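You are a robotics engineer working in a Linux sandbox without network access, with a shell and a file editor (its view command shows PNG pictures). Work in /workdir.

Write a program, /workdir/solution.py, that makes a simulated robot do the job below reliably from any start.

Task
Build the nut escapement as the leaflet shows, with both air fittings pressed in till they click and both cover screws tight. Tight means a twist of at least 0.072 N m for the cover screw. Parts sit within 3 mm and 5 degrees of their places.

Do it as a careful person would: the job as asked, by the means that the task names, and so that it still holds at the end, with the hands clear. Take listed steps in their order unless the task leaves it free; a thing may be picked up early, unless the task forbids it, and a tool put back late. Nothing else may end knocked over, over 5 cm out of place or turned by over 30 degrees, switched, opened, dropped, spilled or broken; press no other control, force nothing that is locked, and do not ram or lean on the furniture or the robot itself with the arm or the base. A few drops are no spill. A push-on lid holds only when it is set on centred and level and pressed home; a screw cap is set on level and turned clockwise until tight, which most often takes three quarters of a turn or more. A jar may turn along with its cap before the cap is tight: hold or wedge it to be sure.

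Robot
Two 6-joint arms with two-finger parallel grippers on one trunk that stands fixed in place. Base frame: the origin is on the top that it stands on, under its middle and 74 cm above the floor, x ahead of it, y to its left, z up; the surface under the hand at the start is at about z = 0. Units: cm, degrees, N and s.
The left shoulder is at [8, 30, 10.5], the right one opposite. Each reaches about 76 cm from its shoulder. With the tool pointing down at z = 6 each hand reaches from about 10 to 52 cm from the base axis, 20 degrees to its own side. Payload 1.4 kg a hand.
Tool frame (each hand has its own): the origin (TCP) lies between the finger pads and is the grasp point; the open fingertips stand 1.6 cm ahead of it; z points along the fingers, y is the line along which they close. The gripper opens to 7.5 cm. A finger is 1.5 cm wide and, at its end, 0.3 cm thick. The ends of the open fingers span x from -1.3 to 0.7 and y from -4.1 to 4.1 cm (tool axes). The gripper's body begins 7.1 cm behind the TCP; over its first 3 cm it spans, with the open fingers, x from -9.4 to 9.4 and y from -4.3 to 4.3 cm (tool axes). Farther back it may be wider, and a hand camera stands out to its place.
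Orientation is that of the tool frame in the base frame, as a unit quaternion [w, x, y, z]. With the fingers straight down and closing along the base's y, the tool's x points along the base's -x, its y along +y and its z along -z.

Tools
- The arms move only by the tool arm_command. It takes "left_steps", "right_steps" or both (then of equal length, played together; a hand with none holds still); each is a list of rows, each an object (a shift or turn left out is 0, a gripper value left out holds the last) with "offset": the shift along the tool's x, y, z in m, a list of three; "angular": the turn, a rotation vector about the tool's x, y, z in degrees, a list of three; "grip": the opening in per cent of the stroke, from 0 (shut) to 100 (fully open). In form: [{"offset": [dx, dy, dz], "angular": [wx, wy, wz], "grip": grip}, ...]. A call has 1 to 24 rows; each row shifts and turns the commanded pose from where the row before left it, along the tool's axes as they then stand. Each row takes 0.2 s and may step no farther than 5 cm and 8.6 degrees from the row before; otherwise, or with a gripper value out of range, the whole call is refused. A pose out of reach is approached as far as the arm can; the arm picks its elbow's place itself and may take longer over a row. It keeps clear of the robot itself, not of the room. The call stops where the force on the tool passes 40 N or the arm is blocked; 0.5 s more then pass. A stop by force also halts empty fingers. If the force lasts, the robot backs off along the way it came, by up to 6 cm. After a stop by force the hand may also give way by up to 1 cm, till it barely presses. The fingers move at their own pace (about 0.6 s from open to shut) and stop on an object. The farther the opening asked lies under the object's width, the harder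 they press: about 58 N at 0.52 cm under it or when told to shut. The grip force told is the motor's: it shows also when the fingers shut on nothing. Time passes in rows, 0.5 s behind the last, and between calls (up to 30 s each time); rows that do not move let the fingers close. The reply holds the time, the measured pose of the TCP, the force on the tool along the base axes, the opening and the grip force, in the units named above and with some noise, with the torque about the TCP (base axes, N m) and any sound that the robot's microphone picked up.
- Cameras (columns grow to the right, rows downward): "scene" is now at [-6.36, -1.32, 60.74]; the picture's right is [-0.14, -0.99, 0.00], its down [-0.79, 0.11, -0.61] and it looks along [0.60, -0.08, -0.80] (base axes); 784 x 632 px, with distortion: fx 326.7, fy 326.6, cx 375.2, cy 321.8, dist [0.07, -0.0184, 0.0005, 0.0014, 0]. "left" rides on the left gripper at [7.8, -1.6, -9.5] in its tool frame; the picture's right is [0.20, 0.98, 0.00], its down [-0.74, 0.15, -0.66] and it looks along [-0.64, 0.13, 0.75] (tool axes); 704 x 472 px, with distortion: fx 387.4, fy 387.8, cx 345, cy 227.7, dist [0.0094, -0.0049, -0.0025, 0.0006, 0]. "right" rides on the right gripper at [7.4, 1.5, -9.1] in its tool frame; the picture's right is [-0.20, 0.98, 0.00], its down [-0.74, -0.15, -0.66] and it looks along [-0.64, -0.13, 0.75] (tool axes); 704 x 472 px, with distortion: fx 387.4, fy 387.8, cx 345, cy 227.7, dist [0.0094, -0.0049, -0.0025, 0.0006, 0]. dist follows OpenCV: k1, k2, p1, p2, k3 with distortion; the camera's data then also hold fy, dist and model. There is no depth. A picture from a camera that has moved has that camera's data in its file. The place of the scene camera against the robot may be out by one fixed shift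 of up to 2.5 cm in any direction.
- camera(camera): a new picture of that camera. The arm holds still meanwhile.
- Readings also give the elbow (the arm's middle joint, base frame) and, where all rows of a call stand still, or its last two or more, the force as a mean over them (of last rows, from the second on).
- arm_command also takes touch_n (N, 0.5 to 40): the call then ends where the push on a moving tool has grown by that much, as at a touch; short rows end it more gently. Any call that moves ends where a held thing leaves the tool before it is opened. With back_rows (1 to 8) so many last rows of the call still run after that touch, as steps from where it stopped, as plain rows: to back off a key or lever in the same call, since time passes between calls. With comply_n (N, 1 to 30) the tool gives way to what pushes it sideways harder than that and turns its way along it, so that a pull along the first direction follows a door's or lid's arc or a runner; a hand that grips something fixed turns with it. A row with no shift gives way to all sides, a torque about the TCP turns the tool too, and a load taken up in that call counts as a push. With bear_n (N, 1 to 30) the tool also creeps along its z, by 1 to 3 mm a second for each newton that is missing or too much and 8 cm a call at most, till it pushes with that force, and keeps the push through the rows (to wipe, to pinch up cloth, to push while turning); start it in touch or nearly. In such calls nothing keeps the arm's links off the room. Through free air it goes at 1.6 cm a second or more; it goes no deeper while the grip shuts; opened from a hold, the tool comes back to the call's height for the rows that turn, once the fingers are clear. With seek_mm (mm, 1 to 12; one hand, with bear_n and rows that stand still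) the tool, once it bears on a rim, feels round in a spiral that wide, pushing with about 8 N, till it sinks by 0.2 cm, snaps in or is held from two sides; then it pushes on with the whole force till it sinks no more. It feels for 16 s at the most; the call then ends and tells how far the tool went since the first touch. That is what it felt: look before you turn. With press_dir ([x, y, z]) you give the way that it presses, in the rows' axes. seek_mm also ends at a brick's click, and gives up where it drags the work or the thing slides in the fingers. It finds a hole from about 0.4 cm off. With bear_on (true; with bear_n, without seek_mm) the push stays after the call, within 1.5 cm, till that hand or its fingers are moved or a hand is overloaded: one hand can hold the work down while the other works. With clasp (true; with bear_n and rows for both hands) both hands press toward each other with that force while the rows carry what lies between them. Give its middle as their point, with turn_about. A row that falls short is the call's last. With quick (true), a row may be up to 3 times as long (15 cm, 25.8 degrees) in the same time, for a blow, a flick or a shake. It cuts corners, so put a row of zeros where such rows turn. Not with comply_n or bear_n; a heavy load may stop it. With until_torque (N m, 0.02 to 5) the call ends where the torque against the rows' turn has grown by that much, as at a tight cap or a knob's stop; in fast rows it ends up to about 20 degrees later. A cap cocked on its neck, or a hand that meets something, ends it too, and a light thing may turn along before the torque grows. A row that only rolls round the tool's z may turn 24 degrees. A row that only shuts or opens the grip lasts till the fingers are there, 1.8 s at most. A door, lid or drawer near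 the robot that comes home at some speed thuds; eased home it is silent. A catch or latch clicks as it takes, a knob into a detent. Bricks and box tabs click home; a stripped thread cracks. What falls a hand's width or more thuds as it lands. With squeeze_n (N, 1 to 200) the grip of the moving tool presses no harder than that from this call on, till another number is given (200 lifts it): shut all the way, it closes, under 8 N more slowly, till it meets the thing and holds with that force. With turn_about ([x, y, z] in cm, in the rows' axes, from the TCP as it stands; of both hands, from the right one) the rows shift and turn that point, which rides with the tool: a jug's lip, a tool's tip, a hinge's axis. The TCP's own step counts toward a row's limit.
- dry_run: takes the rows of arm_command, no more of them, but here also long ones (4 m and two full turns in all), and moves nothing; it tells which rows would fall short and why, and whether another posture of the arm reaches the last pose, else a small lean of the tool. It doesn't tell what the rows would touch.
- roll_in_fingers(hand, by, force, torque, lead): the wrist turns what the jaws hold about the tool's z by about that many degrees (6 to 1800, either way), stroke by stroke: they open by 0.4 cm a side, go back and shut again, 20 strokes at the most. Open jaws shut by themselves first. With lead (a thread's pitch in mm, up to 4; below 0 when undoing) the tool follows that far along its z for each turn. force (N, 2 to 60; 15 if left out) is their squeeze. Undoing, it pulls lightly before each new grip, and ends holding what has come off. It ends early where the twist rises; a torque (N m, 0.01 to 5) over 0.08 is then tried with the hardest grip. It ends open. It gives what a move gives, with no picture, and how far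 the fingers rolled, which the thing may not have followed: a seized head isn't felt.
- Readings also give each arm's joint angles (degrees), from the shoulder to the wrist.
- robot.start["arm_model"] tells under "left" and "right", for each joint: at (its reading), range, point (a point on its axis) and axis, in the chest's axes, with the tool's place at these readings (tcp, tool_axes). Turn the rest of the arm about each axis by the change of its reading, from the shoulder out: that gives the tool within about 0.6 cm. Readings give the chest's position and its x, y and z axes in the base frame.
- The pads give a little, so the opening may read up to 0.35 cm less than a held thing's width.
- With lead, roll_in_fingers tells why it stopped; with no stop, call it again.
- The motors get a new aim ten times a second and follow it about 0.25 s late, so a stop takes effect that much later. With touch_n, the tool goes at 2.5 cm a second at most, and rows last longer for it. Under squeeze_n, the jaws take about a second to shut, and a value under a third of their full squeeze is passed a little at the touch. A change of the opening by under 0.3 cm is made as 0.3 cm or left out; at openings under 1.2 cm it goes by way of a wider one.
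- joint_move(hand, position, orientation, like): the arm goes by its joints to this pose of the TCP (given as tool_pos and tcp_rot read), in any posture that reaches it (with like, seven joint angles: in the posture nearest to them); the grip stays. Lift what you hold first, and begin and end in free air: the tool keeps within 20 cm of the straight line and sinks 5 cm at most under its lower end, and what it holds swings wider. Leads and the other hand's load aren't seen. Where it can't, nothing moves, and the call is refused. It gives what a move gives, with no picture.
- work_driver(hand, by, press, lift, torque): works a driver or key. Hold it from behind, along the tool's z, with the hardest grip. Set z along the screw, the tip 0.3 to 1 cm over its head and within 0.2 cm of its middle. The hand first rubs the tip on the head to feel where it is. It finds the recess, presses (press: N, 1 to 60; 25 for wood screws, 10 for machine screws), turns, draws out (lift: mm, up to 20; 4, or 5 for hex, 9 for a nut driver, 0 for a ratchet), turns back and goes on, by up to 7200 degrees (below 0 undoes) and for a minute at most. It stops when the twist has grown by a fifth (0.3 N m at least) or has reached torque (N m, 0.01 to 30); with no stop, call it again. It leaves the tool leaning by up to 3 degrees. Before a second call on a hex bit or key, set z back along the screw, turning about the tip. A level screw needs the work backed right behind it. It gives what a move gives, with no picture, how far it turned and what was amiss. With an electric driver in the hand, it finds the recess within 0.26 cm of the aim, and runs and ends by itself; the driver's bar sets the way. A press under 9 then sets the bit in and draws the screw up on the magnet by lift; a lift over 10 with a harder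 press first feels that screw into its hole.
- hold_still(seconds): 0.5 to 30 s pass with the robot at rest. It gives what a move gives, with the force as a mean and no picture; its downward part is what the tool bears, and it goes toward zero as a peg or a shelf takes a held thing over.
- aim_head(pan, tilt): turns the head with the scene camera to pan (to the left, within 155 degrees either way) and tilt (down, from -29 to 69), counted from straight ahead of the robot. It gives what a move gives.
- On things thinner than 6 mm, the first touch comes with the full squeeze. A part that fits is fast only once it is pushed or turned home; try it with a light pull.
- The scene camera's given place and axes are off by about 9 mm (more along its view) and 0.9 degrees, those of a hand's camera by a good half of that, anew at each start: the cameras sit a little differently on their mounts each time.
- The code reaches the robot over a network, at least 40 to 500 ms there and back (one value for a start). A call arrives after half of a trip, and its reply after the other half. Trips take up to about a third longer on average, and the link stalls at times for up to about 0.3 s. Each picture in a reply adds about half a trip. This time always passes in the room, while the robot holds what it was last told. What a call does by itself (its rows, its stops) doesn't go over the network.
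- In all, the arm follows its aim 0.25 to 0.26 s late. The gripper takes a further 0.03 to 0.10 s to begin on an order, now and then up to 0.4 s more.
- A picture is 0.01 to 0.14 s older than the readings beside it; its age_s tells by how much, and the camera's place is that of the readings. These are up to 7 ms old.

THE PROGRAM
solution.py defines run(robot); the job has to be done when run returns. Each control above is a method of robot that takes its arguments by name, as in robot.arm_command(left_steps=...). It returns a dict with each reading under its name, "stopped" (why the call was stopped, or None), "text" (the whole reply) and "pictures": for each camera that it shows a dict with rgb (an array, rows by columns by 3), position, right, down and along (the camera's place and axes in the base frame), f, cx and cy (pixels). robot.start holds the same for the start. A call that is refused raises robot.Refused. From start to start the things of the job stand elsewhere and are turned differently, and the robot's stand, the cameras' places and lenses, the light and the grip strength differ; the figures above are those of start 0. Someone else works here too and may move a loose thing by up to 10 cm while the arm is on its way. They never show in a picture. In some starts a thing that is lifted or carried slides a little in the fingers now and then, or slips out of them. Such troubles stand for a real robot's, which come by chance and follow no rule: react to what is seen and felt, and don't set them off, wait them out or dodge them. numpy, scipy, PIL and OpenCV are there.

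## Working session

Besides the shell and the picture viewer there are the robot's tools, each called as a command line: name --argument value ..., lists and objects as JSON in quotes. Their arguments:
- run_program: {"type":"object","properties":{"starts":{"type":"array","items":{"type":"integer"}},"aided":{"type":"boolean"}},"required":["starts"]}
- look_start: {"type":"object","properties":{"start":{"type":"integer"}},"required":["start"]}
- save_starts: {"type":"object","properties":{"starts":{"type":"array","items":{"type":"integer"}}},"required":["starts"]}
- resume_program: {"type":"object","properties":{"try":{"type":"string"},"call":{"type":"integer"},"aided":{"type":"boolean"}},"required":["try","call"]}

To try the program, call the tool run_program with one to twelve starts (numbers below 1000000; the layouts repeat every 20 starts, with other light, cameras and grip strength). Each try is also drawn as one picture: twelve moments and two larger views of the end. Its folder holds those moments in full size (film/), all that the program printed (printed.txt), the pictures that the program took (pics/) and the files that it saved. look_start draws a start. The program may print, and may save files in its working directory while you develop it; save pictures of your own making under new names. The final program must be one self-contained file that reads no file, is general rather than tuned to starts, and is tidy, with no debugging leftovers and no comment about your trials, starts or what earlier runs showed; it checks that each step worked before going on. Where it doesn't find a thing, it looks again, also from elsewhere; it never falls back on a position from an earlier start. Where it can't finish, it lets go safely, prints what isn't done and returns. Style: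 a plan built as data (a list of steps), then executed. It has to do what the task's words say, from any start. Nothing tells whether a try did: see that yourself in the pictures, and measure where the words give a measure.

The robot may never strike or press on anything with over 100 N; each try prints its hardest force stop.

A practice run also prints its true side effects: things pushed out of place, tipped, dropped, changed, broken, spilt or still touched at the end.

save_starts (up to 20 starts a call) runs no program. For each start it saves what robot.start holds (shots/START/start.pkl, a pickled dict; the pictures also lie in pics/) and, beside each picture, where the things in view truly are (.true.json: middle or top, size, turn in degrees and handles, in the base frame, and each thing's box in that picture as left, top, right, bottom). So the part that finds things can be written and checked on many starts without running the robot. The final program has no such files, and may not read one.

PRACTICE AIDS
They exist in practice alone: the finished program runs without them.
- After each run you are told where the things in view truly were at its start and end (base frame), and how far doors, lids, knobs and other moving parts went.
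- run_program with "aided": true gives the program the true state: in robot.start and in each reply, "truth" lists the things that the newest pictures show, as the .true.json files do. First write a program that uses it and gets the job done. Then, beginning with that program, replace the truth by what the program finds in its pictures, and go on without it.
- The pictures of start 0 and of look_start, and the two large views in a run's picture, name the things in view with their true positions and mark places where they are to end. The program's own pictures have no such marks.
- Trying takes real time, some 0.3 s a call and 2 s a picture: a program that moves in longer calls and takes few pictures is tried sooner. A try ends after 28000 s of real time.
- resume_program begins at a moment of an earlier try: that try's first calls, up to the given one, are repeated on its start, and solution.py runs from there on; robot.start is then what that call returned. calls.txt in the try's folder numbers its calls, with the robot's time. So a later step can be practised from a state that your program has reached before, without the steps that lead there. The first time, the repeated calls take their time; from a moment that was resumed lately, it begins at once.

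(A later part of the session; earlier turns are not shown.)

```bash
cd /workdir/dev; cat a_geom.py b_shape.py
```

```text
import functools
import itertools
import math

import cv2
import numpy as np
from scipy.ndimage import maximum_filter
from scipy.spatial import ConvexHull
from scipy.spatial.transform import Rotation


# ---------------------------------------------------------------------------
# Poses: 4 x 4 matrices, lengths in cm, angles in degrees
# ---------------------------------------------------------------------------

X, Y, Z = np.eye(3)


def unit(v):
    v = np.asarray(v, float)
    return v / np.maximum(np.linalg.norm(v, axis=-1, keepdims=True), 1e-12)


def norm(v):
    return float(np.linalg.norm(v))


def wrap(angle):
    return (angle + 180.0) % 360.0 - 180.0


def rotation(vector):
    return cv2.Rodrigues(np.radians(np.asarray(vector, float)))[0]


def rotation_vector(matrix):
    return Rotation.from_matrix(matrix[:3, :3]).as_rotvec(degrees=True)


def pose(position=(0, 0, 0), matrix=None):
    result = np.eye(4)
    result[:3, 3] = position
    if matrix is not None:
        result[:3, :3] = matrix
    return result


def shift(x=0.0, y=0.0, z=0.0):
    return pose((x, y, z))


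def turn(axis, angle):
    return pose(matrix=rotation(np.asarray(axis, float) * angle))


def flat(x, y, z=0.0, yaw=0.0):
    return shift(x, y, z) @ turn(Z, yaw)


def inverse(p):
    return pose(-p[:3, :3].T @ p[:3, 3], p[:3, :3].T)


def apply(p, points):
    return np.asarray(points, float) @ p[:3, :3].T + p[:3, 3]


def twist_of(p):
    return np.r_[p[:3, 3], rotation_vector(p)]


def from_twist(twist):
    return pose(twist[:3], rotation(twist[3:]))


def yaw_of(p):
    return math.degrees(math.atan2(p[1, 0] - p[0, 1], p[0, 0] + p[1, 1]))


def angle_between(a, b):
    return math.degrees(math.acos(np.clip(unit(a) @ unit(b), -1.0, 1.0)))


def tilt_of(p):
    return angle_between(p[:3, 2], Z)


def swing(a, b):
    """The smallest rotation that takes direction a to direction b."""
    return rotation(unit(np.cross(a, b) + 1e-12) * angle_between(a, b))


def between(a, b, share):
    step = rotation_vector(a[:3, :3].T @ b[:3, :3])
    return pose(a[:3, 3] + share * (b[:3, 3] - a[:3, 3]), a[:3, :3] @ rotation(share * step))

from a_geom import *


# ---------------------------------------------------------------------------
# Shapes: the edges that a camera sees, and convex blocks that hide and collide
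# ---------------------------------------------------------------------------

class Block:
    def __init__(self, corners, colour):
        self.corners, self.colour = np.array(corners, float), colour
        self.hull = ConvexHull(self.corners)
        self.planes = np.unique(self.hull.equations.round(5), axis=0)

    def skin(self, spacing):
        """Evenly scattered points of the surface and their normals."""
        a, b, c = self.corners[self.hull.simplices].transpose(1, 0, 2)
        area = np.cumsum(np.linalg.norm(np.cross(b - a, c - a), axis=1) / 2)
        index = np.arange(max(6, int(area[-1] / spacing ** 2))) + 0.5
        face = np.searchsorted(area, index / len(index) * area[-1])
        root, share = np.sqrt(index * 0.7548777 % 1)[:, None], (index * 0.5698403 % 1)[:, None]
        return a[face] + root * (b[face] - a[face] + share * (c[face] - b[face])), self.hull.equations[face, :3]


def ring(centre, radius, axis=Z, count=16):
    """Points of a circle and its tangents there."""
    angles = np.arange(count)[:, None] * 2 * np.pi / count
    u, v = swing(Z, axis)[:, :2].T
    return centre + radius * (np.cos(angles) * u + np.sin(angles) * v), np.cos(angles) * v - np.sin(angles) * u


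class Shape:
    def __init__(self, spacing=0.25):
        self.spacing = spacing
        self.marks = np.zeros((0, 7))
        self.rods, self.blocks, self.outlines = [], [], {}

    def mark(self, points, tangents, weight):
        if weight:
            rows = np.c_[points, np.broadcast_to(tangents, points.shape), np.full(len(points), weight)]
            self.marks = np.vstack([self.marks, rows])
        return self

    def line(self, a, b, weight=1.0):
        a, b = np.array(a, float), np.array(b, float)
        count = max(2, round(norm(b - a) / self.spacing))
        return self.mark(a + (b - a) * (np.arange(count)[:, None] + 0.5) / count, unit(b - a), weight)

    def loop(self, corners, weight=1.0):
        for a, b in zip(corners, corners[1:] + corners[:1]):
            self.line(a, b, weight)
        return self

    def circle(self, centre, radius, axis=Z, weight=1.0):
        return self.mark(*ring(np.array(centre, float), radius, axis), weight)

    def block(self, corners, colour):
        self.blocks.append(Block(corners, colour))
        return self

    def prism(self, outline, low, high, colour, weight=1.0, foot=0.5):
        top, bottom = ([(x, y, z) for x, y in outline] for z in (high, low))
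        for a, b in zip(top, bottom):
            self.line(a, b, 0.7 * weight)
        return self.loop(top, weight).loop(bottom, foot * weight).block(top + bottom, colour)

    def box(self, xs, ys, zs, colour, **weights):
        return self.prism([(xs[0], ys[0]), (xs[1], ys[0]), (xs[1], ys[1]), (xs[0], ys[1])], *zs, colour, **weights)

    def hexagon(self, radius, low, high, colour):
        return self.prism(ring(np.zeros(3), radius, count=6)[0][:, :2], low, high, colour, weight=0.7, foot=1.0)

    def rod(self, a, b, radius, colour, ends=(1.0, 1.0)):
        a, b = np.array(a, float), np.array(b, float)
        self.rods.append((a, b, radius, max(2, round(norm(b - a) / min(self.spacing, radius)))))
        self.circle(a, radius, unit(b - a), ends[0]).circle(b, radius, unit(b - a), ends[1])
        return self.block(np.vstack([ring(end, radius, unit(b - a), 10)[0] for end in (a, b)]), colour)

    def holes(self, spots, radius, heights):
        for (x, y), z in itertools.product(spots, heights):
            self.circle((x, y, z), radius)
        return self

    def add(self, other, placed, weight=1.0):
        marks = other.marks
        self.marks = np.vstack([self.marks, np.c_[apply(placed, marks[:, :3]), marks[:, 3:6] @ placed[:3, :3].T,
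                                                  marks[:, 6] * weight]])
        self.rods += [(apply(placed, a), apply(placed, b), radius, count) for a, b, radius, count in other.rods]
        self.blocks += [Block(apply(placed, block.corners), block.colour) for block in other.blocks]
        return self

    def corners(self):
        return np.vstack([block.corners for block in self.blocks])

    def middle(self):
        return (self.corners.min(axis=0) + self.corners.max(axis=0)) / 2

    def radius(self):
        return float(np.linalg.norm(self.corners - self.middle, axis=1).max())

    def skin(self):
        """Points of the surface, their normals and their colours."""
        spacing = math.sqrt(sum(block.hull.area for block in self.blocks) / 300)
        skins = [block.skin(spacing) for block in self.blocks]
        colours = [[block.colour] * len(points) for block, (points, _) in zip(self.blocks, skins)]
        return np.vstack([s[0] for s in skins]), np.vstack([s[1] for s in skins]), np.concatenate(colours)

    def edges(self, eye):
        """Rows of point, tangent and weight for the edges that show from there."""
        rows = [self.marks]
        for a, b, radius, count in self.rods:
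            axis = unit(b - a)
            toward = eye - a - axis * ((eye - a) @ axis)
            near = radius / max(norm(toward), 1.01 * radius)
            along = a + (b - a) * (np.arange(count)[:, None] + 0.5) / count
            for side in (1, -1):
                offset = near * unit(toward) + side * math.sqrt(1 - near ** 2) * np.cross(axis, unit(toward))
                rows.append(np.c_[along + radius * offset, np.tile(axis, (count, 1)), np.ones(count)])
        rows = np.vstack(rows)
        return rows[~self.hides(eye, rows[:, :3])]

    def hides(self, eye, points, grow=-0.015):
        """Which of the points lie behind the shape."""
        hidden = np.zeros(len(points), bool)
        for block in self.blocks:
            start = block.planes[:, :3] @ eye + block.planes[:, 3] - grow
            end = points @ block.planes[:, :3].T + block.planes[:, 3] - grow
            crossing = start / np.where(start == end, 1e-9, start - end)
            enters = np.where((start > 0) & (end < start), crossing, 0.0).max(axis=1, initial=0.0)
            leaves = np.where((start <= 0) & (end > start), crossing, 1.0).min(axis=1, initial=1.0)
            hidden |= (enters < leaves) & ~((start > 0) & (end > 0)).any(axis=1)
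        return hidden

    def gap(self, points):
        """About how far each point is from the shape; below zero inside it."""
        return np.min([(points @ block.planes[:, :3].T + block.planes[:, 3]).max(axis=-1)
                       for block in self.blocks], axis=0)

    def outline(self, eye):
        """Edges, coloured points inside the silhouette and points just outside it, from about that direction."""
        key = tuple(np.round(unit(eye - self.middle) * 7).astype(int))
        if key not in self.outlines:
            eye = self.middle + unit(key) * (25.0 + 2 * self.radius)
            points, normals, colours = self.skin
            front = ~self.hides(eye, points)
            margin = 0.25 + 0.03 * self.radius
            shell = points + 2 * margin * normals
            beside = ~self.hides(eye, eye + 3 * (shell - eye), margin)
            edges = self.edges(eye)
            self.outlines[key] = (edges[::1 + len(edges) // 160], points[front], colours[front],
                                  shell[beside], colours[beside])
        return self.outlines[key]


def span(half):
    return -half, half


def strip_shape(width, height, rows, colour):
    """The plate, a rail or the cover: pin holes at the ends and screw holes in the middle."""
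    shape = Shape(0.3).box(span(5.99), span(width / 2 - 0.007), (0, height), colour)
    shape.holes(itertools.product(span(4.5), rows), 0.35, (0, height))
    return shape.holes(itertools.product([0], rows), 0.29, (0, height))


def cover_shape():
    shape = strip_shape(4.8, 0.77, span(1.65), "amber")
    return shape.rod((2.6, 0, 0.77), (2.6, 0, 1.75), 0.94, "dark").circle((2.6, 0, 1.75), 0.64)


def guide_shape():
    return Shape(0.2).box(span(0.993), span(2.99), (0, 1.78), "red").holes([(0, -2), (0, 2)], 0.35, (0, 1.78))


def shuttle_shape():
    shape, side, high, floor, tail = Shape(0.2), 1.195, 2.78, 0.76, 0.95
    for xs, ys, top in ((span(side), (-3.3, -2.2), high), (span(side), (-0.39, 1.1), high), ((0.7, side), (-3.3, 1.1), high),
                        (span(side), (-3.3, 1.1), floor), (span(side), span(3.3), floor), (span(side), (1.0, 3.3), tail)):
        shape.box(xs, ys, (0, top), "light", weight=0)
    rim = [(-side, -3.3, 0), (side, -3.3, 0), (side, 1.1, tail), (-side, 1.1, tail),
           (-side, -0.39, floor), (0.7, -0.39, floor), (0.7, -2.2, floor), (-side, -2.2, floor)]
    for x, y, z in rim:
        shape.line((x, y, z), (x, y, high), 0.7)
    shape.loop([(x, y, high) for x, y, _ in rim]).loop(rim[4:], 0.5)
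    shape.loop([(-side, 1.1, tail), (side, 1.1, tail), (side, 3.3, tail), (-side, 3.3, tail)])
    shape.loop([(-side, -3.3, 0), (side, -3.3, 0), (side, 3.3, 0), (-side, 3.3, 0)], 0.7)
    for x in span(side):
        shape.line((x, 3.3, 0), (x, 3.3, tail))
    return shape.holes([(0, 2.3)], 0.38, (0, tail))


def cylinder_shape():
    shape = Shape(0.2).box(span(1.49), span(2.195), (0, 2.78), "grey").holes([(0, -1.3), (0, 1.3)], 0.35, (0, 2.78))
    shape.rod((0, -2.2, 1.62), (0, -3.85, 1.62), 0.4, "grey", ends=(0.5, 0))
    shape.rod((0, -4.43, 0.3), (0, -4.43, 1.1), 0.28, "grey", ends=(0, 0))
    return shape.box(span(0.59), (-5.02, -3.85), (1.1, 2.2), "dark", foot=1.0)


def fitting_shape():
    shape = Shape(0.15).rod((0, 0, 0.04), (0, 0, 0.77), 0.29, "chrome", ends=(1, 0)).hexagon(0.63, 0.77, 2.28, "chrome")
    return shape.rod((0, 0, 2.28), (0, 0, 2.68), 0.632, "blue").circle((0, 0, 2.68), 0.303)


def sensor_shape():
    shape = Shape(0.2).rod((0, 0, 0.1), (0, 0, 3.27), 0.6, "chrome", ends=(1, 0)).hexagon(0.925, 1.69, 2.07, "chrome")
    return shape.rod((0, 0, 3.27), (0, 0, 5.03), 0.68, "orange")


def screw_shape():
    shape = Shape(0.15).rod((0, 0, 0.05), (0, 0, 3.5), 0.245, "chrome", ends=(2.5, 0))
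    return shape.rod((0, 0, 3.5), (0, 0, 3.8), 0.44, "chrome", ends=(2.0, 1.0)).circle((0, 0, 3.89), 0.355)


def base_shape():
    shape = Shape(0.45).box(span(9.73), span(7.745), (0, 1.8), "dark", foot=0.2)
    shape.spacing = 0.2
    shape.box((3.53, 5.47), (-6.29, -5.33), (1.8, 2.58), "grey", foot=0.3)
    pins = [(x, y, 4.18) for x in (-7.25, 1.75) for y in (-4.9, -1.6)]
    for x, y, top in pins + [(6.8, -4.45, 3.05), (6.8, -0.45, 3.05), (4.5, 3.45, 2.87), (4.5, 6.05, 2.87)]:
        shape.rod((x, y, 1.8), (x, y, top), 0.29, "grey", ends=(0.3, 1))
    return shape.holes([(-2.75, -4.9), (-2.75, -1.6)], 0.3, [1.8])


def rest_shape(length):
    shape = Shape(0.4).box(span(3.4), span(length / 2), (0, 0.4), "brown", weight=0.7)
    for xs in ((-3.5, -2.7), (2.7, 3.5)):
        shape.box(xs, span(length / 2), (0.4, 1.2), "brown", foot=0.3)
    return shape


def stand_shape():
    shape = Shape(0.3).box(span(7.0), span(1.99), (0, 2.38), "grey", foot=0.3)
    return shape.holes([(-5, 0), (0, 0)], 0.35, [2.38]).holes([(5, 0)], 0.65, [2.38])


def holder_shape():
    return Shape(0.3).box(span(4.5), span(1.99), (0, 2.58), "grey", foot=0.3)


def driver_shape():
    shape = Shape(0.4).rod((-10.1, 0, 1.55), (-8.9, 0, 1.55), 1.4, "brass", ends=(0.5, 0.5))
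    shape.rod((-8.9, 0, 1.55), (-3.3, 0, 1.55), 1.55, "dark", ends=(0, 0))
    shape.rod((-3.3, 0, 1.55), (-0.2, 0, 1.55), 1.3, "brass", ends=(0.5, 0.3))
    return shape.rod((-0.2, 0, 1.55), (10.0, 0, 1.55), 0.33, "grey", ends=(0, 0))


def leaflet_shape():
    face = [(-21.0, -9.1, 0.1), (21.0, -9.1, 0.1), (21.0, 5.5, 26.4), (-21.0, 5.5, 26.4)]
    return Shape(1.0).loop(face).block(face + [(x, 9.6, 0.1) for x in span(21.0)], "light")


@functools.lru_cache(maxsize=None)
def fingers_shape(opening):
    """Both fingers in the tool frame."""
    shape = Shape(0.25)
    for side in (1, -1):
        def at(x, y, z):
            return np.array([x, side * (opening / 2 + y), z])
        tip, far_tip, outer_tip = at(0.71, -0.03, 1.27), at(-0.45, -0.03, 1.29), at(0.71, 0.24, 1.27)
        root, kink, knee = at(1.05, 0.22, -5.58), at(0.81, 0.66, -1.5), at(0.87, 2.08, -5.08)
        flank, shoulder = at(-2.28, 0.01, -0.78), at(-4.78, 0.19, -3.58)
        shape.line(tip, root, 0.4).line(tip, far_tip, 1.5).line(tip, outer_tip, 2.0).line(far_tip, flank)
        shape.line(flank, shoulder).line(outer_tip, kink).line(kink, knee)
        waist = tip + 0.4 * (root - tip)
        shape.block([tip, far_tip, outer_tip, flank, kink, waist], "dark")
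        shape.block([flank, kink, waist, knee, root, shoulder], "dark")
    return shape


@functools.lru_cache(maxsize=None)
def jaws_shape(opening):
    """The fingers up to the gripper's body, a little on the large side."""
    shape = Shape()
    for side in (1, -1):
        tip = [(0.72, -0.03, 1.45), (-0.46, -0.03, 1.45), (0.72, 0.28, 1.45), (-0.46, 0.28, 1.45)]
        waist = [(0.88, 0.0, -1.5), (0.85, 0.7, -1.5), (-2.95, 0.0, -1.5), (-2.95, 0.7, -1.5)]
        root = [(1.1, 0.1, -6.6), (1.0, 2.15, -5.0), (1.0, 2.15, -6.6), (-6.2, 0.1, -4.9), (-6.0, 1.9, -5.0),
                (-9.4, 0.1, -6.4), (-9.4, 1.5, -6.6)]
        for corners in (tip + waist, waist + root):
            shape.block([(x, side * (opening / 2 + y), z) for x, y, z in corners], "dark")
    return shape


@functools.lru_cache(maxsize=None)
def hand_shape(opening):
    """The whole gripper with its camera."""
    shape = Shape().add(jaws_shape(opening), np.eye(4))
    shape.box((-9.4, 1.0), span(4.6), (-10.0, -6.6), "dark", weight=0)
    shape.box((-8.0, -0.8), span(3.6), (-19.0, -10.0), "dark", weight=0)
    camera = [(9.7, -8.1), (11.3, -9.9), (8.0, -13.5), (5.9, -11.0), (0.0, -14.0), (0.0, -16.0)]
    for corners in (camera[:4], camera[2:]):
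        shape.block([(x, y, z) for x, z in corners for y in span(4.0)], "dark")
    return shape
```

```bash
cd /workdir/dev; cat c_vision.py
```

```text
from b_shape import *


# ---------------------------------------------------------------------------
# Pictures, and fitting a shape's edges to them
# ---------------------------------------------------------------------------

# Each colour's range of warmth, greenness and brightness, as logarithms counted from the mat's.
COLOURS = {"mat": ((-0.25, 0.2), (-0.15, 0.15), (-9, 9)),
           "grey": ((0.2, 0.9), (-0.13, 0.13), (-9, 9)),
           "chrome": ((0.15, 0.9), (-0.13, 0.13), (-9, 9)),
           "light": ((0.3, 0.95), (-0.13, 0.13), (-0.2, 9)),
           "dark": ((0.2, 0.85), (-0.13, 0.13), (-9, 0.3)),
           "brass": ((0.95, 9), (0.09, 9), (-9, 9)),
           "amber": ((0.75, 1.9), (0.02, 0.35), (-9, 0.4)),
           "brown": ((0.85, 1.8), (-0.2, 0.05), (-9, 9)),
           "red": ((0.8, 9), (-9, -0.25), (-9, 9)),
           "orange": ((1.3, 9), (-0.38, 0.2), (-0.3, 9)),
           "blue": ((-9, -0.2), (-0.25, 0.35), (-9, 9))}
COLOUR_INDEX = {name: index for index, name in enumerate(COLOURS)}
DIRECTIONS = 8


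def tones(rgb):
    red, green, blue = np.log(cv2.GaussianBlur(rgb.astype(np.float32), (0, 0), 0.7) + 6).transpose(2, 0, 1)
    return np.stack([red - blue, green - blue - 0.55 * (red - blue), (red + green + blue) / 3])


def mat_tone(rgb):
    """The tone of the blue mat, which fills much of the picture."""
    values = tones(rgb).reshape(3, -1)
    bluish = values[0] < np.percentile(values[0], 12) + 0.1
    return np.median(values[:, bluish], axis=1)


class Picture:
    def __init__(self, data, mat):
        self.rgb, self.mat = data["rgb"], mat
        self.focal = np.array([data["f"], data.get("fy", data["f"])])
        self.centre = np.array([data["cx"], data["cy"]])
        self.lens = np.array(data.get("dist", np.zeros(5)), float)
        self.size = np.array(self.rgb.shape[1::-1])
        self.image = cv2.GaussianBlur(self.rgb.astype(np.float32) / 255, (0, 0), 0.6)
        self.blind = np.zeros(self.rgb.shape[:2], np.uint8)

    def project(self, points):
        """Pixels of points in the camera's frame."""
        depth = np.maximum(points[..., 2], 0.5)
        x, y = np.clip(points[..., 0] / depth, -3, 3), np.clip(points[..., 1] / depth, -3, 3)
        k1, k2, p1, p2, k3 = self.lens
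        r = np.minimum(x * x + y * y, 2.6)
        bulge = 1 + r * (k1 + r * (k2 + r * k3))
        return self.centre + self.focal * np.stack([x * bulge + 2 * p1 * x * y + p2 * (r + 2 * x * x),
                                                    y * bulge + 2 * p2 * x * y + p1 * (r + 2 * y * y)], axis=-1)

    def rays(self, pixels):
        plane = ((np.array(pixels, float) - self.centre) / self.focal).reshape(-1, 1, 2)
        return np.c_[cv2.undistortPoints(plane, np.eye(3), self.lens).reshape(-1, 2), np.ones(len(plane))]

    def at(self, layer, pixels):
        columns, rows = np.clip(np.round(pixels), 0, self.size - 1).astype(int).T
        return layer[..., rows, columns]

    def shows(self, pixels):
        return ((pixels > 3) & (pixels < self.size - 4)).all(axis=-1) & (self.at(self.blind, pixels) == 0)

    def silhouette(self, shape, seen, margin=0):
        layer = np.zeros_like(self.blind)
        for block in shape.blocks:
            corners = apply(seen, block.corners)
            if corners[:, 2].min() > 0.5:
                cv2.fillConvexPoly(layer, cv2.convexHull(np.round(self.project(corners)).astype(np.int32)), 1)
        return cv2.dilate(layer, np.ones((2 * margin + 1,) * 2, np.uint8))

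    def colours(self):
        """For each colour, how well each pixel has it."""
        values = tones(self.rgb) - self.mat[:, None, None].astype(np.float32)
        layers = {name: np.min([np.clip(0.5 + np.minimum(value - low, high - value) / soft, 0, 1)
                                for value, (low, high), soft in zip(values, ranges, (0.16, 0.08, 0.4))], axis=0)
                  for name, ranges in COLOURS.items()}
        glare = np.clip((self.image[..., :2].min(axis=2) - 0.85) / 0.1, 0, 0.8)
        for name, alike in (("brass", glare), ("amber", glare), ("grey", glare), ("chrome", glare),
                            ("light", 0.7 * layers["grey"]), ("dark", 0.5 * layers["grey"])):
            layers[name] = np.maximum(layers[name], alike)
        return np.array(list(layers.values()))

    def slopes(self):
        """For each direction, how clearly each pixel lies on an edge with that normal."""
        across, down = (cv2.Sobel(self.image, -1, *order) / 8 for order in ((1, 0), (0, 1)))
        xx, yy, xy = (across ** 2).sum(axis=2), (down ** 2).sum(axis=2), (across * down).sum(axis=2)
        contrast = (xx + yy) / (self.image.mean(axis=2) + 0.15) ** 2
        angle = np.arctan2(2 * xy, xx - yy)
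        return np.array([contrast / (contrast + 0.07 ** 2) * np.maximum(np.cos(angle - 2 * np.pi * k / DIRECTIONS), 0) ** 2
                         for k in range(DIRECTIONS)], np.float32)

    def crossings(self, pixels, normals, reach):
        """Offsets and strengths of the strongest edges across each normal."""
        steps = np.arange(-reach - 1.5, reach + 1.6, 0.5)
        profile = sum(cv2.remap(self.image, ((pixels + aside * normals[:, ::-1] * (-1, 1))[:, None]
                                             + steps[:, None] * normals[:, None]).astype(np.float32),
                                None, cv2.INTER_CUBIC, borderMode=cv2.BORDER_REPLICATE) for aside in (-1, 0, 1)) / 3
        slope = np.linalg.norm(profile[:, 2:] - profile[:, :-2], axis=2)
        before, here, after = slope[:, :-2], slope[:, 1:-1], slope[:, 2:]
        peak = (here > before) & (here >= after)
        strength = peak * here / (profile[:, 2:-2].mean(axis=2) + 0.15)
        offset = steps[2:-2] + peak * 0.25 * (before - after) / np.minimum(before - 2 * here + after, -1e-9)
        best = np.argsort(-strength, axis=1)[:, :5]
        return np.take_along_axis(offset, best, 1), np.take_along_axis(strength, best, 1)


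class View:
    """A shape to be found in a picture, and the screens (shape and pose in the camera's frame) that may hide it."""

    def __init__(self, picture, shape, screens=()):
        self.picture, self.shape, self.screens = picture, shape, screens

    def scale(self, seen):
        """Pixels to the centimetre."""
        return self.picture.focal[0] / norm(apply(seen, self.shape.middle))

    def open_to_sight(self, points):
        clear = self.picture.shows(self.picture.project(points)) & (points[:, 2] > 2)
        for shape, seen in self.screens:
            back = inverse(seen)
            clear[clear] = ~shape.hides(back[:3, 3], apply(back, points[clear]), 0.06)
        return clear

    def edges(self, seen):
        """Points, weights, pixels and normals of the edges in sight, and their share of all that face the camera."""
        rows = self.shape.edges(inverse(seen)[:3, 3])
        points = apply(seen, rows[:, :3])
        pixels = self.picture.project(points)
        run = self.picture.project(points + 0.01 * rows[:, 3:6] @ seen[:3, :3].T) - pixels
        keep = self.open_to_sight(points) & (np.linalg.norm(run, axis=1) * points[:, 2] > 0.002 * self.picture.focal[0])
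        return rows[keep, :3], rows[keep, 6], pixels[keep], unit(run[keep])[:, ::-1] * (-1, 1), keep.sum() / max(len(keep), 1)

    def shifts(self, seen, points, normals):
        """How each edge point moves along its normal, in pixels, as the pose changes."""
        local = apply(seen, points)
        scaled = normals * self.picture.focal / local[:, 2:]
        along = np.c_[scaled, -(scaled * local[:, :2]).sum(axis=1) / local[:, 2]] @ seen[:3, :3]
        return np.c_[along, np.radians(np.cross(points, along))]

    def has_colours(self, seen, points, colours):
        """How well the points that are in sight show their colours, and those colours."""
        points = apply(seen, points)
        clear = self.open_to_sight(points)
        layers = self.picture.at(self.picture.colours, self.picture.project(points[clear]))
        return layers[[COLOUR_INDEX[colour] for colour in colours[clear]], np.arange(clear.sum())], colours[clear]

    def colouring(self, seen):
        """How well the silhouette has the shape's colours, its surroundings lack them, and the worst of them shows."""
        outline = self.shape.outline(inverse(seen)[:3, 3])
        (inner, colours), (outer, _) = self.has_colours(seen, *outline[1:3]), self.has_colours(seen, *outline[3:])
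        inner = np.maximum(inner, 0.5 * (colours == "chrome"))
        parts = [inner, 1 - outer] + [inner[colours == colour] for colour in set(colours)]
        means = [float(part.sum() + 0.5) / (len(part) + 1) for part in parts]
        return means[0], means[1], min(means[2:], default=0.0)

    def borrowed(self, seen):
        """The share of the edges in sight that run along edges of the screens."""
        _, weights, pixels, normals, _ = self.edges(seen)
        shared, reach = np.zeros(len(pixels), bool), 0.8 + 0.08 * self.scale(seen)
        for shape, placed in self.screens:
            _, _, others, their_normals, _ = View(self.picture, shape).edges(placed)
            offsets = others - pixels[:, None]
            shared |= ((np.abs((offsets * normals[:, None]).sum(axis=2)) < reach) & (np.abs(normals @ their_normals.T) > 0.97)
                       & (np.linalg.norm(offsets, axis=2) < reach + 0.25 * self.scale(seen))).any(axis=1)
        return float(weights @ shared / max(weights.sum(), 1.0))


class Match:
    """A pose in the camera's frame, its spread, and the share of the edges that the picture bears out."""

    def __init__(self, seen, spread, support=0.0, in_sight=0.0, count=0):
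        self.seen, self.spread, self.support, self.in_sight, self.count = seen, spread, support, in_sight, count


def nearest_edges(offsets, strengths, expected, blur):
    """The likely offset of each edge point and the trust in it."""
    odds = strengths ** 2 / (strengths ** 2 + 0.06 ** 2) * np.sqrt(np.minimum(strengths, 0.6))
    odds = odds * np.exp(-0.5 * ((offsets - expected[:, None]) / blur) ** 2)
    total = odds.sum(axis=1)
    return (odds * offsets).sum(axis=1) / np.maximum(total, 1e-12), total / (total + 0.03)


def fit(views, start, expected, spread, blur):
    """Moves a pose till the edges lie on the pictures' edges, starting from 'blur' pixels off."""
    seen, stiffness = start, np.linalg.inv(spread)
    for blur in np.geomspace(max(blur, 1.0), 0.7, 3 + int(2.2 * math.log(max(blur, 1.0)))):
        found = []
        for view in views:
            points, weights, pixels, normals, in_sight = view.edges(seen)
            if len(points) < 8:
                return Match(expected, spread)
            found.append((view, points, weights, pixels, normals,
                          view.picture.crossings(pixels, normals, max(3, round(2.5 * blur)))))
        for _ in range(3):
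            total, pull = stiffness.copy(), -stiffness @ twist_of(inverse(expected) @ seen)
            borne, weight = 0.0, 0.0
            for view, points, weights, pixels, normals, crossings in found:
                moved = ((view.picture.project(apply(seen, points)) - pixels) * normals).sum(axis=1)
                offset, trust = nearest_edges(*crossings, moved, blur)
                shifts = view.shifts(seen, points, normals)
                weighted = shifts.T * trust * weights / (2 * blur) ** 2
                total, pull = total + weighted @ shifts, pull + weighted @ (offset - moved)
                borne, weight = borne + trust @ weights, weight + weights.sum()
            seen = seen @ from_twist(np.linalg.solve(total, pull))
    return Match(seen, np.linalg.inv(total), borne / weight, in_sight, len(points))


def best_fit(views, expected, spread, tries=1):
    """The best of several fits that start scattered as widely as the pose is uncertain."""
    points, _, _, normals, _ = views[0].edges(expected)
    if len(points) < 8:
        return Match(expected, spread)
    shifts = views[0].shifts(expected, points, normals)
    blur = math.sqrt(((shifts @ spread) * shifts).sum(axis=1).mean())
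    scatter = np.random.default_rng(0).multivariate_normal(np.zeros(6), spread, tries)
    matches = [fit(views, expected, expected, spread, min(blur, 14.0))]
    for index, twist in enumerate(scatter[1:]):
        matches.append(fit(views, expected @ from_twist(twist * (index > 0)), expected, spread, min(blur / 2, 3 + index % 3 * 3)))
    return max(matches, key=lambda match: match.support * match.count ** 0.25
               * (1 - 0.002 * surprise(twist_of(inverse(expected) @ match.seen), spread)))


def surprise(change, spread):
    return float(change @ np.linalg.solve(spread, change))


def spread_of(*deviations):
    return np.diag(np.square(np.array(deviations, float)))


def carrier(relative):
    """What a small change of one frame does to another, which has the pose 'relative' in the first."""
    axes, origin = relative[:3, :3], relative[:3, 3]
    return np.block([[axes.T, axes.T @ np.radians(np.cross(np.eye(3), origin)).T], [np.zeros((3, 3)), axes.T]])


def carried(spread, relative):
    return carrier(relative) @ spread @ carrier(relative).T


# ---------------------------------------------------------------------------
# Searching a picture for a shape that lies in a known way, anywhere and turned anyhow
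# ---------------------------------------------------------------------------

TILE = 48


class Search:
    def __init__(self, picture, camera, taken, blind):
        """'camera' is the camera's pose; 'taken' marks the pixels of other things and 'blind' those of the robot."""
        self.picture, self.camera, self.blind = picture, camera, blind
        self.taken = np.maximum(taken, blind).astype(np.float32)
        self.stacks = {}

    def stack(self, step):
        """Edge layers, then colour layers, then layers for the lack of each colour, one cell to 'step' pixels."""
        if step not in self.stacks:
            free, seeing = 1 - self.taken, 1 - self.blind
            slopes = np.array([cv2.dilate(layer, np.ones((step | 1,) * 2, np.uint8)) for layer in self.picture.slopes])
            layers = np.vstack([(1.4 * slopes - 0.8 * slopes.mean(axis=0)) * seeing + 0.2 * (1 - seeing),
                                self.picture.colours * free + 0.4 * self.taken,
                                (1 - self.picture.colours) * free + 0.7 * self.taken]).astype(np.float32)
            cells = np.array([cv2.GaussianBlur(cv2.blur(layer, (step | 1,) * 2)[::step, ::step], (0, 0), 0.6) for layer in layers])
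            width = TILE // step
            padded = np.pad(cells, ((0, 0), (width, width), (width, width)), constant_values=0.25)
            self.stacks[step] = np.lib.stride_tricks.sliding_window_view(padded, (width, width), axis=(1, 2))
        return self.stacks[step]

    def on_plane(self, pixels, height):
        rays = self.picture.rays(pixels) @ self.camera[:3, :3].T
        return self.camera[:3, 3] + rays * (height - self.camera[2, 3]) / np.minimum(rays[:, 2:], -0.05)

    def scores(self, shape, placed, step):
        """How well the shape matches at each shift within a tile."""
        seen = inverse(self.camera) @ placed
        edges, inner, inner_colours, outer, outer_colours = shape.outline(inverse(seen)[:3, 3])
        pixels = self.picture.project(apply(seen, np.vstack([edges[:, :3], inner, outer, edges[:, :3] + 0.05 * edges[:, 3:6]])))
        run = pixels[-len(edges):] - pixels[:len(edges)]
        layers = np.r_[np.round(np.arctan2(run[:, 0], -run[:, 1]) / np.pi * DIRECTIONS).astype(int) % DIRECTIONS,
                       [DIRECTIONS + COLOUR_INDEX[colour] for colour in inner_colours],
                       [DIRECTIONS + len(COLOURS) + COLOUR_INDEX[colour] for colour in outer_colours]].astype(int)
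        weights = np.r_[0.5 * edges[:, 6] / edges[:, 6].sum(), np.full(len(inner), 0.33 / len(inner)),
                        np.full(len(outer), 0.17 / max(len(outer), 1))].astype(np.float32)
        stack = self.stack(step)
        cells = np.round(pixels[:-len(edges)] / step).astype(int) + TILE // step - TILE // step // 2
        columns, rows = np.clip(cells, 0, np.array(stack.shape[2:0:-1]) - 1).T
        return np.tensordot(weights, stack[layers, rows, columns], 1)

    def candidates(self, shape, lying, period, allowed, count):
        """The best poses, each 'lying' moved and turned in the plane; the looks repeat every 'period' degrees."""
        middle = apply(lying, shape.middle)
        lying = shift(-middle[0], -middle[1]) @ lying
        own = self.picture.colours[[COLOUR_INDEX[colour] for colour in set(shape.skin[2])]].max(axis=0) * (1 - self.taken)
        own, found = cv2.blur(own, (3, 3)), []
        for u, v in itertools.product(*(range(TILE // 2, size + TILE // 2, TILE) for size in self.picture.size)):
            spot = self.on_plane([(u, v)], middle[2])[0]
            distance = norm(spot - self.camera[:3, 3])
            scale = self.picture.focal[0] / apply(inverse(self.camera), spot)[2]
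            half = TILE // 2 + int(0.3 * shape.radius * scale)
            coloured = own[max(v - half, 0):v + half, max(u - half, 0):u + half]
            if not allowed(spot, 0.13 * distance) or (coloured > 0.5).sum() < min(0.25 * (shape.radius * scale) ** 2, 250):
                continue
            step = max(size for size in (1, 2, 3, 4, 6, 8) if size <= max(1, (0.12 + 0.04 * shape.radius) * scale))
            turns = np.arange(0, period, period / math.ceil(period / min(20, 3.2 * math.degrees(step / scale / shape.radius))))
            scores = np.array([self.scores(shape, flat(*spot[:2], yaw=yaw) @ lying, step) for yaw in turns])
            peaks = (scores == maximum_filter(scores, (3, 7, 7), mode=("wrap", "nearest", "nearest"))) & (scores > 0.8 * scores.max())
            for index, row, column in np.argwhere(peaks):
                pixel = np.array([u, v]) + (np.array([column, row]) - TILE // step // 2) * step
                found.append((scores[index, row, column], self.on_plane([pixel], middle[2])[0], turns[index]))
        chosen = []
        for _, spot, yaw in sorted(found, key=lambda item: -item[0]):
            if len(chosen) < count and allowed(spot, 0.0) and all(
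                    norm(spot - other) > 0.3 + 0.15 * shape.radius or abs(wrap((yaw - turned) * 360 / period)) * period / 360 > 25
                    for other, turned in chosen):
                chosen.append((spot, yaw))
        return [flat(*spot[:2], yaw=yaw) @ lying for spot, yaw in chosen]
```

```bash
cd /workdir/dev; cat d_arm.py
```

```text
from a_geom import *


# ---------------------------------------------------------------------------
# The arms: joint angles are azimuth, shoulder, elbow, pitch, side and roll
# ---------------------------------------------------------------------------

SHOULDER_REACH, UPPER_ARM, FOREARM, WRIST_LINK, FOREARM_BEND = 2.0, 26.4, 25.22, 7.4, 13.78
WRIST_TO_TCP = np.array([4.4, 0.0, 16.63])
JOINT_LOW = np.array([-125.0, -45.0, 38.0, -86.0, -80.0, -116.0])
JOINT_HIGH = np.array([125.0, 110.0, 150.0, 86.5, 80.0, 116.0])
STROKE = 7.5
AZIMUTH_PLAY = 0.2
FRICTION_LAG = np.array([0.35, 0.85, 0.9, 0.65, 0.5, 0.55])
STIFFNESS = np.array([1.4, 1.4, 1.4, 0.175, 0.175, 0.175])
ROW_SHIFT, ROW_TURN, ROWS_PER_CALL = 4.5, 8.0, 24


class Setback(Exception):
    """Something didn't work out, and the step has to be tried again."""


def link_frames(shoulder, q):
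    """The frame of each joint and, last, that of the TCP."""
    steps = (shift(*shoulder) @ turn(Z, q[0]),
             shift(SHOULDER_REACH) @ turn(Y, q[1]),
             shift(z=UPPER_ARM) @ turn(Y, q[2] - FOREARM_BEND),
             shift(z=FOREARM) @ turn(Y, q[3] + FOREARM_BEND),
             shift(z=WRIST_LINK) @ turn(X, q[4]),
             turn(Z, q[5]),
             shift(*WRIST_TO_TCP))
    return list(itertools.accumulate(steps, np.matmul))


def tool_pose(shoulder, q):
    return link_frames(shoulder, q)[-1]


def joint_angles(shoulder, tool):
    """The joint angles for one tool pose or an array of them; out of reach, the elbow comes out straight."""
    axes = tool[..., :3, :3]
    wrist = tool[..., :3, 3] - axes @ WRIST_TO_TCP - shoulder
    azimuth = np.arctan2(wrist[..., 1], wrist[..., 0])
    cos, sin = np.cos(azimuth)[..., None], np.sin(azimuth)[..., None]
    outward = cos * axes[..., 0, :] + sin * axes[..., 1, :]
    across = cos * axes[..., 1, :] - sin * axes[..., 0, :]
    pitch = np.arctan2(outward[..., 2], axes[..., 2, 2]) % (2 * np.pi)
    reach = np.hypot(wrist[..., 0], wrist[..., 1]) - SHOULDER_REACH - WRIST_LINK * np.sin(pitch)
    height = wrist[..., 2] - WRIST_LINK * np.cos(pitch)
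    bend = np.arccos(np.clip((reach ** 2 + height ** 2 - UPPER_ARM ** 2 - FOREARM ** 2)
                             / (2 * UPPER_ARM * FOREARM), -1.0, 1.0))
    lean = np.arctan2(reach, height) - np.arctan2(FOREARM * np.sin(bend), UPPER_ARM + FOREARM * np.cos(bend))
    elbow = bend + math.radians(FOREARM_BEND)
    return np.degrees(np.stack([azimuth, lean, elbow, pitch - lean - elbow,
                                -np.arcsin(np.clip(across[..., 2], -1.0, 1.0)),
                                np.arctan2(across[..., 0], across[..., 1])], axis=-1))


def joint_margin(q):
    return np.minimum(q - JOINT_LOW, JOINT_HIGH - q).min(axis=-1)


def joint_effects(shoulder, q, point):
    """What a degree at each joint does to a point on the tool (cm) and to its orientation (degrees)."""
    frames = link_frames(shoulder, q)
    axes = np.array([frame[:3, column] for frame, column in zip(frames, (2, 1, 1, 1, 0, 2))])
    levers = point - np.array([frame[:3, 3] for frame in frames[:6]])
    return np.vstack([np.radians(np.cross(axes, levers)).T, axes.T])


def row_between(start, goal):
    step = np.round(twist_of(inverse(start) @ goal), 7)
    return {"offset": (step[:3] / 100).tolist(), "angular": step[3:].tolist()}


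class Arm:
    """One arm. 'joints' is where the motors are and 'aim' where they are told to be."""

    def __init__(self, robot, side, errors):
        self.robot, self.side, self.errors = robot, side, errors
        points = np.array(robot.start["arm_model"][side]["point"]) + robot.start["chest position"]
        self.shoulder = np.array([points[0, 0], points[0, 1], points[1, 2]])
        self.outward = 1.0 if side == "left" else -1.0
        self.joints, self.play = None, 0.0
        self.read(robot.start)
        self.aim, self.aim_known = self.joints.copy(), False
        self.lag = np.c_[np.zeros(6), FRICTION_LAG]
        self.lag_spread = np.array([np.diag([0.3, 0.25 * friction]) ** 2 for friction in FRICTION_LAG])
        self.camera = self.stated_camera = inverse(self.reading) @ stated_pose(robot.start["pictures"][side])
        self.held, self.heard = None, ""

    def read(self, reply):
        w, x, y, z = reply[self.side + "_tcp_rot"]
        self.reading = pose(reply[self.side + "_tool_pos"], Rotation.from_quat([x, y, z, w]).as_matrix())
        joints = joint_angles(self.shoulder, self.reading)
        told = np.delete(reply[self.side + "_joint angles"], 2) - 90.0 * np.eye(6)[4]
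        told[[0, 4, 5]] *= -self.outward
        sharpness = joint_effects(self.shoulder, joints, self.reading[:3, 3]) * np.array([[4.0]] * 3 + [[1.0]] * 3)
        joints += np.linalg.solve(sharpness.T @ sharpness + np.eye(6), told - joints)
        self.note(joints)
        self.reply, self.opening = reply, reply[self.side + "_opening"]
        self.force = np.array(reply[self.side + "_wrist_force"])

    def read_picture(self, picture):
        """The arm may have crept since the last reply, and the camera's data tell where to."""
        self.reading = stated_pose(picture) @ inverse(self.stated_camera)
        self.note(joint_angles(self.shoulder, self.reading))

    def note(self, joints):
        if self.joints is not None:
            self.play = float(np.clip(self.play + self.joints[0] - joints[0], -AZIMUTH_PLAY, AZIMUTH_PLAY))
            self.errors.drift(self.side, joints - self.joints)
        self.joints = joints

    def links(self):
        return self.joints + self.play * np.eye(6)[0]

    def true_pose(self, links=None, errors=None):
        lasting, passing, mount, hand = (self.errors.values if errors is None else errors)[ERRORS[self.side]].reshape(4, 6)
        q = (self.links() if links is None else links) + lasting + passing
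        return shift(*self.shoulder) @ from_twist(mount) @ tool_pose(np.zeros(3), q) @ from_twist(hand)

    def links_for(self, tool):
        lasting, passing, mount, hand = self.errors.values[ERRORS[self.side]].reshape(4, 6)
        plain = inverse(shift(*self.shoulder) @ from_twist(mount)) @ tool @ inverse(from_twist(hand))
        return joint_angles(np.zeros(3), plain) - lasting - passing

    def links_near(self, tool):
        """Link angles for that place of the TCP, with the tool leaning outward as far as the wrist needs it."""
        sideways = np.cross(unit((tool[:3, 3] - self.shoulder) * (1, 1, 0)), Z)
        for _ in range(8):
            links = self.links_for(tool)
            excess = max(links[3] - JOINT_HIGH[3], JOINT_LOW[2] - links[2]) + 1.5
            if excess < 0.3:
                break
            tool = pose(tool[:3, 3], rotation(sideways * min(0.4 * excess, 6.0)) @ tool[:3, :3])
        return np.clip(links, JOINT_LOW, JOINT_HIGH)

    def give(self, links, point):
        """By how much the joints yield to each newton that pulls a point on the tool down."""
        point = apply(tool_pose(self.shoulder, links), point)
        return -math.degrees(0.01) * joint_effects(self.shoulder, links, point)[2] / STIFFNESS

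    def sag(self, links):
        """By how much the joints yield to the weight of what the hand holds."""
        return self.held.thing.weight * self.give(links, apply(self.held.pose, self.held.thing.shape.middle)) if self.held else 0.0

    def call(self, control, **arguments):
        try:
            reply = getattr(self.robot, control)(**arguments)
        except self.robot.Refused as refusal:
            self.aim, self.aim_known = self.joints.copy(), False
            raise Setback(f"the {self.side} arm refused a move") from refusal
        self.read(reply)
        self.heard += reply["text"]
        if reply["stopped"] or control != "arm_command":
            self.aim, self.aim_known = self.joints.copy(), False
        return reply

    def jump(self, aim):
        """Sets the aim outright; rows only count on from the last one."""
        aim = np.clip(aim, JOINT_LOW, JOINT_HIGH)
        goal = tool_pose(self.shoulder, aim)
        x, y, z, w = Rotation.from_matrix(goal[:3, :3]).as_quat()
        try:
            reply = self.call("joint_move", hand=self.side, position=goal[:3, 3].tolist(), orientation=[w, x, y, z])
        except Setback:
            return
        if not reply["stopped"]:
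            self.aim, self.aim_known = aim, True

    def send(self, aims, opening=None, **options):
        """Plays the aims, a row each or more where a step is too long. False if the robot stopped short."""
        rows, last = [], tool_pose(self.shoulder, self.aim)
        aims = np.clip(aims, JOINT_LOW - 1.0, JOINT_HIGH + 1.0)
        for aim in aims:
            goal = tool_pose(self.shoulder, aim)
            whole = twist_of(inverse(last) @ goal)
            count = max(1, math.ceil(norm(whole[:3]) / (ROW_SHIFT + 0.4)), math.ceil(norm(whole[3:]) / (ROW_TURN + 0.5)))
            for index in range(count):
                following = between(last, goal, 1.0 / (count - index))
                rows.append(row_between(last, following))
                last = following
        if opening is not None:
            rows[0]["grip"] = float(np.clip(100 * opening / STROKE, 0, 100))
        self.aim = aims[-1]
        for first in range(0, len(rows), ROWS_PER_CALL):
            steps = {self.side + "_steps": rows[first:first + ROWS_PER_CALL]}
            if self.call("arm_command", **steps, **options)["stopped"]:
                return False
        return True

    def meets_robot(self, tool):
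        """Whether the way to that pose is barred by the robot itself."""
        row = row_between(tool_pose(self.shoulder, self.aim), tool_pose(self.shoulder, self.links_for(tool)))
        return "would meet" in self.robot.dry_run(**{self.side + "_steps": [row]})["text"]

    def grip(self, opening, **options):
        return self.send([self.aim] * 2, opening, **options)

    def follow(self, path, opening=None, rest=1):
        """Takes the links along a path, each motor aimed ahead by what friction, play and the load take up."""
        aims, links, play = [], self.links(), self.play
        lead = self.aim - self.joints + self.sag(links)
        start, way = self.joints, np.zeros(6)
        for following in path:
            moving = np.abs(following - links) > 0.015
            way = np.where(moving, np.sign(following - links), way)
            lead = np.where(moving, self.lag[:, 0] + way * self.lag[:, 1], lead)
            play = -AZIMUTH_PLAY * way[0] if moving[0] else play
            links = np.where(moving, following, links)
            aims.append(links + lead - self.sag(links) - play * np.eye(6)[0])
        return self.send(aims + aims[-1:] * rest, opening), way * (np.abs(self.joints - start) > 0.12)

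    def learn_lag(self, way, noise):
        """Each joint rests short of its aim by an offset plus or minus its friction; both are filtered."""
        short = self.aim - self.joints + self.sag(self.joints)
        self.lag_spread += np.diag([0.5 * noise, 0.1 * noise]) ** 2
        for joint in np.flatnonzero(way):
            row, spread = np.array([1.0, way[joint]]), self.lag_spread[joint]
            gain = spread @ row / (row @ spread @ row + noise ** 2)
            self.lag[joint] += gain * np.clip(short[joint] - row @ self.lag[joint], -1.5, 1.5)
            self.lag_spread[joint] = spread - np.outer(gain, row @ spread)
        self.lag = np.clip(self.lag, np.c_[np.full(6, -2.0), 0.4 * FRICTION_LAG], np.c_[np.full(6, 2.0), 2.0 * FRICTION_LAG])

    def change_load(self):
        self.lag[:, 0] = 0.0
        self.lag_spread[:, 0, 0] += 0.6 ** 2

    def travel(self, corners, opening=None):
        """Goes through free air from one set of link angles to the next."""
        path, last = [], self.links()
        for corner in corners:
            frames = [tool_pose(self.shoulder, last + (corner - last) * share) for share in np.linspace(0, 1, 5)]
            steps = np.array([twist_of(inverse(a) @ b) for a, b in zip(frames, frames[1:])])
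            count = math.ceil(4 * max(np.linalg.norm(steps[:, :3], axis=1).max() / ROW_SHIFT,
                                      np.linalg.norm(steps[:, 3:], axis=1).max() / ROW_TURN, 0.01))
            path += list(np.linspace(last, corner, count + 1)[1:])
            last = corner
        if not self.aim_known:
            self.jump(self.joints)
        done, way = self.follow(path, opening)
        if done and np.abs(self.links() - last).max() > 3.5:
            self.jump(last)
        elif done:
            self.learn_lag(way, 0.25)
        return done

    def glide(self, goal, step=1.5, opening=None, free=True):
        """Takes the tool straight to a pose; 'free' tells that it touches nothing there."""
        start = self.true_pose()
        whole = twist_of(inverse(start) @ goal)
        count = max(1, math.ceil(norm(whole[:3]) / step), math.ceil(norm(whole[3:]) / (3 * step)))
        path = [self.links_near(between(start, goal, (index + 1) / count)) for index in range(count)]
        done, way = self.follow(path, opening)
        if done and free:
            self.learn_lag(way, 0.15)
        return done

    def miss(self, goal, point):
        """How far a point on the tool, and the tool's orientation, are from where the goal has them."""
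        here = self.true_pose()
        return np.r_[apply(goal, point) - apply(here, point), rotation_vector(goal @ inverse(here))]

    def is_far_from(self, goal):
        miss = self.miss(goal, np.zeros(3))
        return norm(miss[:3]) > 1.3 or norm(miss[3:]) > 7.0

    def trim(self, goal, point, tolerance, tries=5):
        """Brings the tool to a pose within the tolerances, moving as few joints as will do."""
        for _ in range(tries):
            miss = self.miss(goal, point) / tolerance
            if np.abs(miss).max() < 1.0 or self.is_far_from(goal):
                break
            effects = joint_effects(self.shoulder, self.links(), apply(self.reading, point)) / tolerance[:, None]
            options = []
            for chosen in itertools.product((0.0, 1.0), repeat=6):
                used = effects * chosen
                step = np.linalg.solve(used.T @ used + 0.05 * np.eye(6), used.T @ miss)
                unsure = (used ** 2).sum(axis=0) @ np.array([0.1, 0.07, 0.07, 0.05, 0.05, 0.05]) ** 2
                options.append((((miss - used @ step) ** 2).sum() + 0.5 * unsure + 0.02 * sum(chosen), tuple(step)))
            step = np.array(min(options[1:])[1])
            before = self.joints
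            done, way = self.follow([self.links() + step], rest=2)
            if not done:
                return False
            self.learn_lag(way, 0.08)
            stuck = (np.abs(step) > 0.03) & (way == 0) & (np.abs(self.joints - before) < 0.4 * np.abs(step))
            self.lag += 0.05 * stuck[:, None] * np.c_[np.sign(step), np.ones(6)]
        return np.abs(self.miss(goal, point) / tolerance).max() < 1.0


def stated_pose(picture):
    axes = np.array([picture["right"], picture["down"], picture["along"]]).T
    return pose(picture["position"], Rotation.from_matrix(axes).as_matrix())


# ---------------------------------------------------------------------------
# What the readings and the cameras' data get wrong, learnt from the pictures
# ---------------------------------------------------------------------------

ERRORS = {"left": slice(0, 24), "right": slice(24, 48), "scene": slice(48, 54), "base": slice(54, 57)}
PASSING_SPREAD = [0.1, 0.08, 0.1, 0.2, 0.2, 0.3]
ARM_SPREAD = ([1.2, 0.7, 0.7, 2.0, 2.0, 2.0] + PASSING_SPREAD + [0.4, 0.5, 0.15, 0.6, 0.5, 0.4]
              + [0.06, 0.06, 0.15, 0.4, 0.3, 0.4])


class Errors:
    """A Kalman filter over the scene camera's offset, the base's place and, for each arm, the lasting and the
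    passing offsets of its joints and those of its mount and its hand."""

    def __init__(self):
        self.values = np.zeros(57)
        self.spread = np.diag(np.square(ARM_SPREAD * 2 + [1.8] * 3 + [0.9] * 3 + [4.0, 4.0, 5.0]))

    def loosen(self, name, amounts):
        index = ERRORS[name].start + np.arange(len(amounts))
        self.spread[index, index] += np.square(amounts)

    def drift(self, side, motion):
        share, kept = math.exp(-(0.2 + norm(motion)) / 20), np.ones(len(self.values))
        kept[ERRORS[side]][6:12] = share
        self.values, self.spread = self.values * kept, self.spread * np.outer(kept, kept)
        self.loosen(side, np.r_[0.003 * np.sqrt(np.abs(motion)), math.sqrt(1 - share ** 2) * np.array(PASSING_SPREAD)])

    def slopes(self, predict):
        """How a predicted pose depends on each error."""
        back, steps = inverse(predict(self.values)), 0.01 * np.eye(len(self.values))
        return np.array([twist_of(back @ predict(self.values + step)) / 0.01 for step in steps]).T

    def update(self, slopes, prior, change, posterior):
        """A large correction leaves some doubt behind, since the slopes hold for small ones only."""
        gain = self.spread @ slopes.T @ np.linalg.inv(prior)
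        self.values = self.values + gain @ change
        self.spread = self.spread - gain @ (prior - posterior) @ gain.T + np.diag(np.square(0.1 * gain @ change))
```

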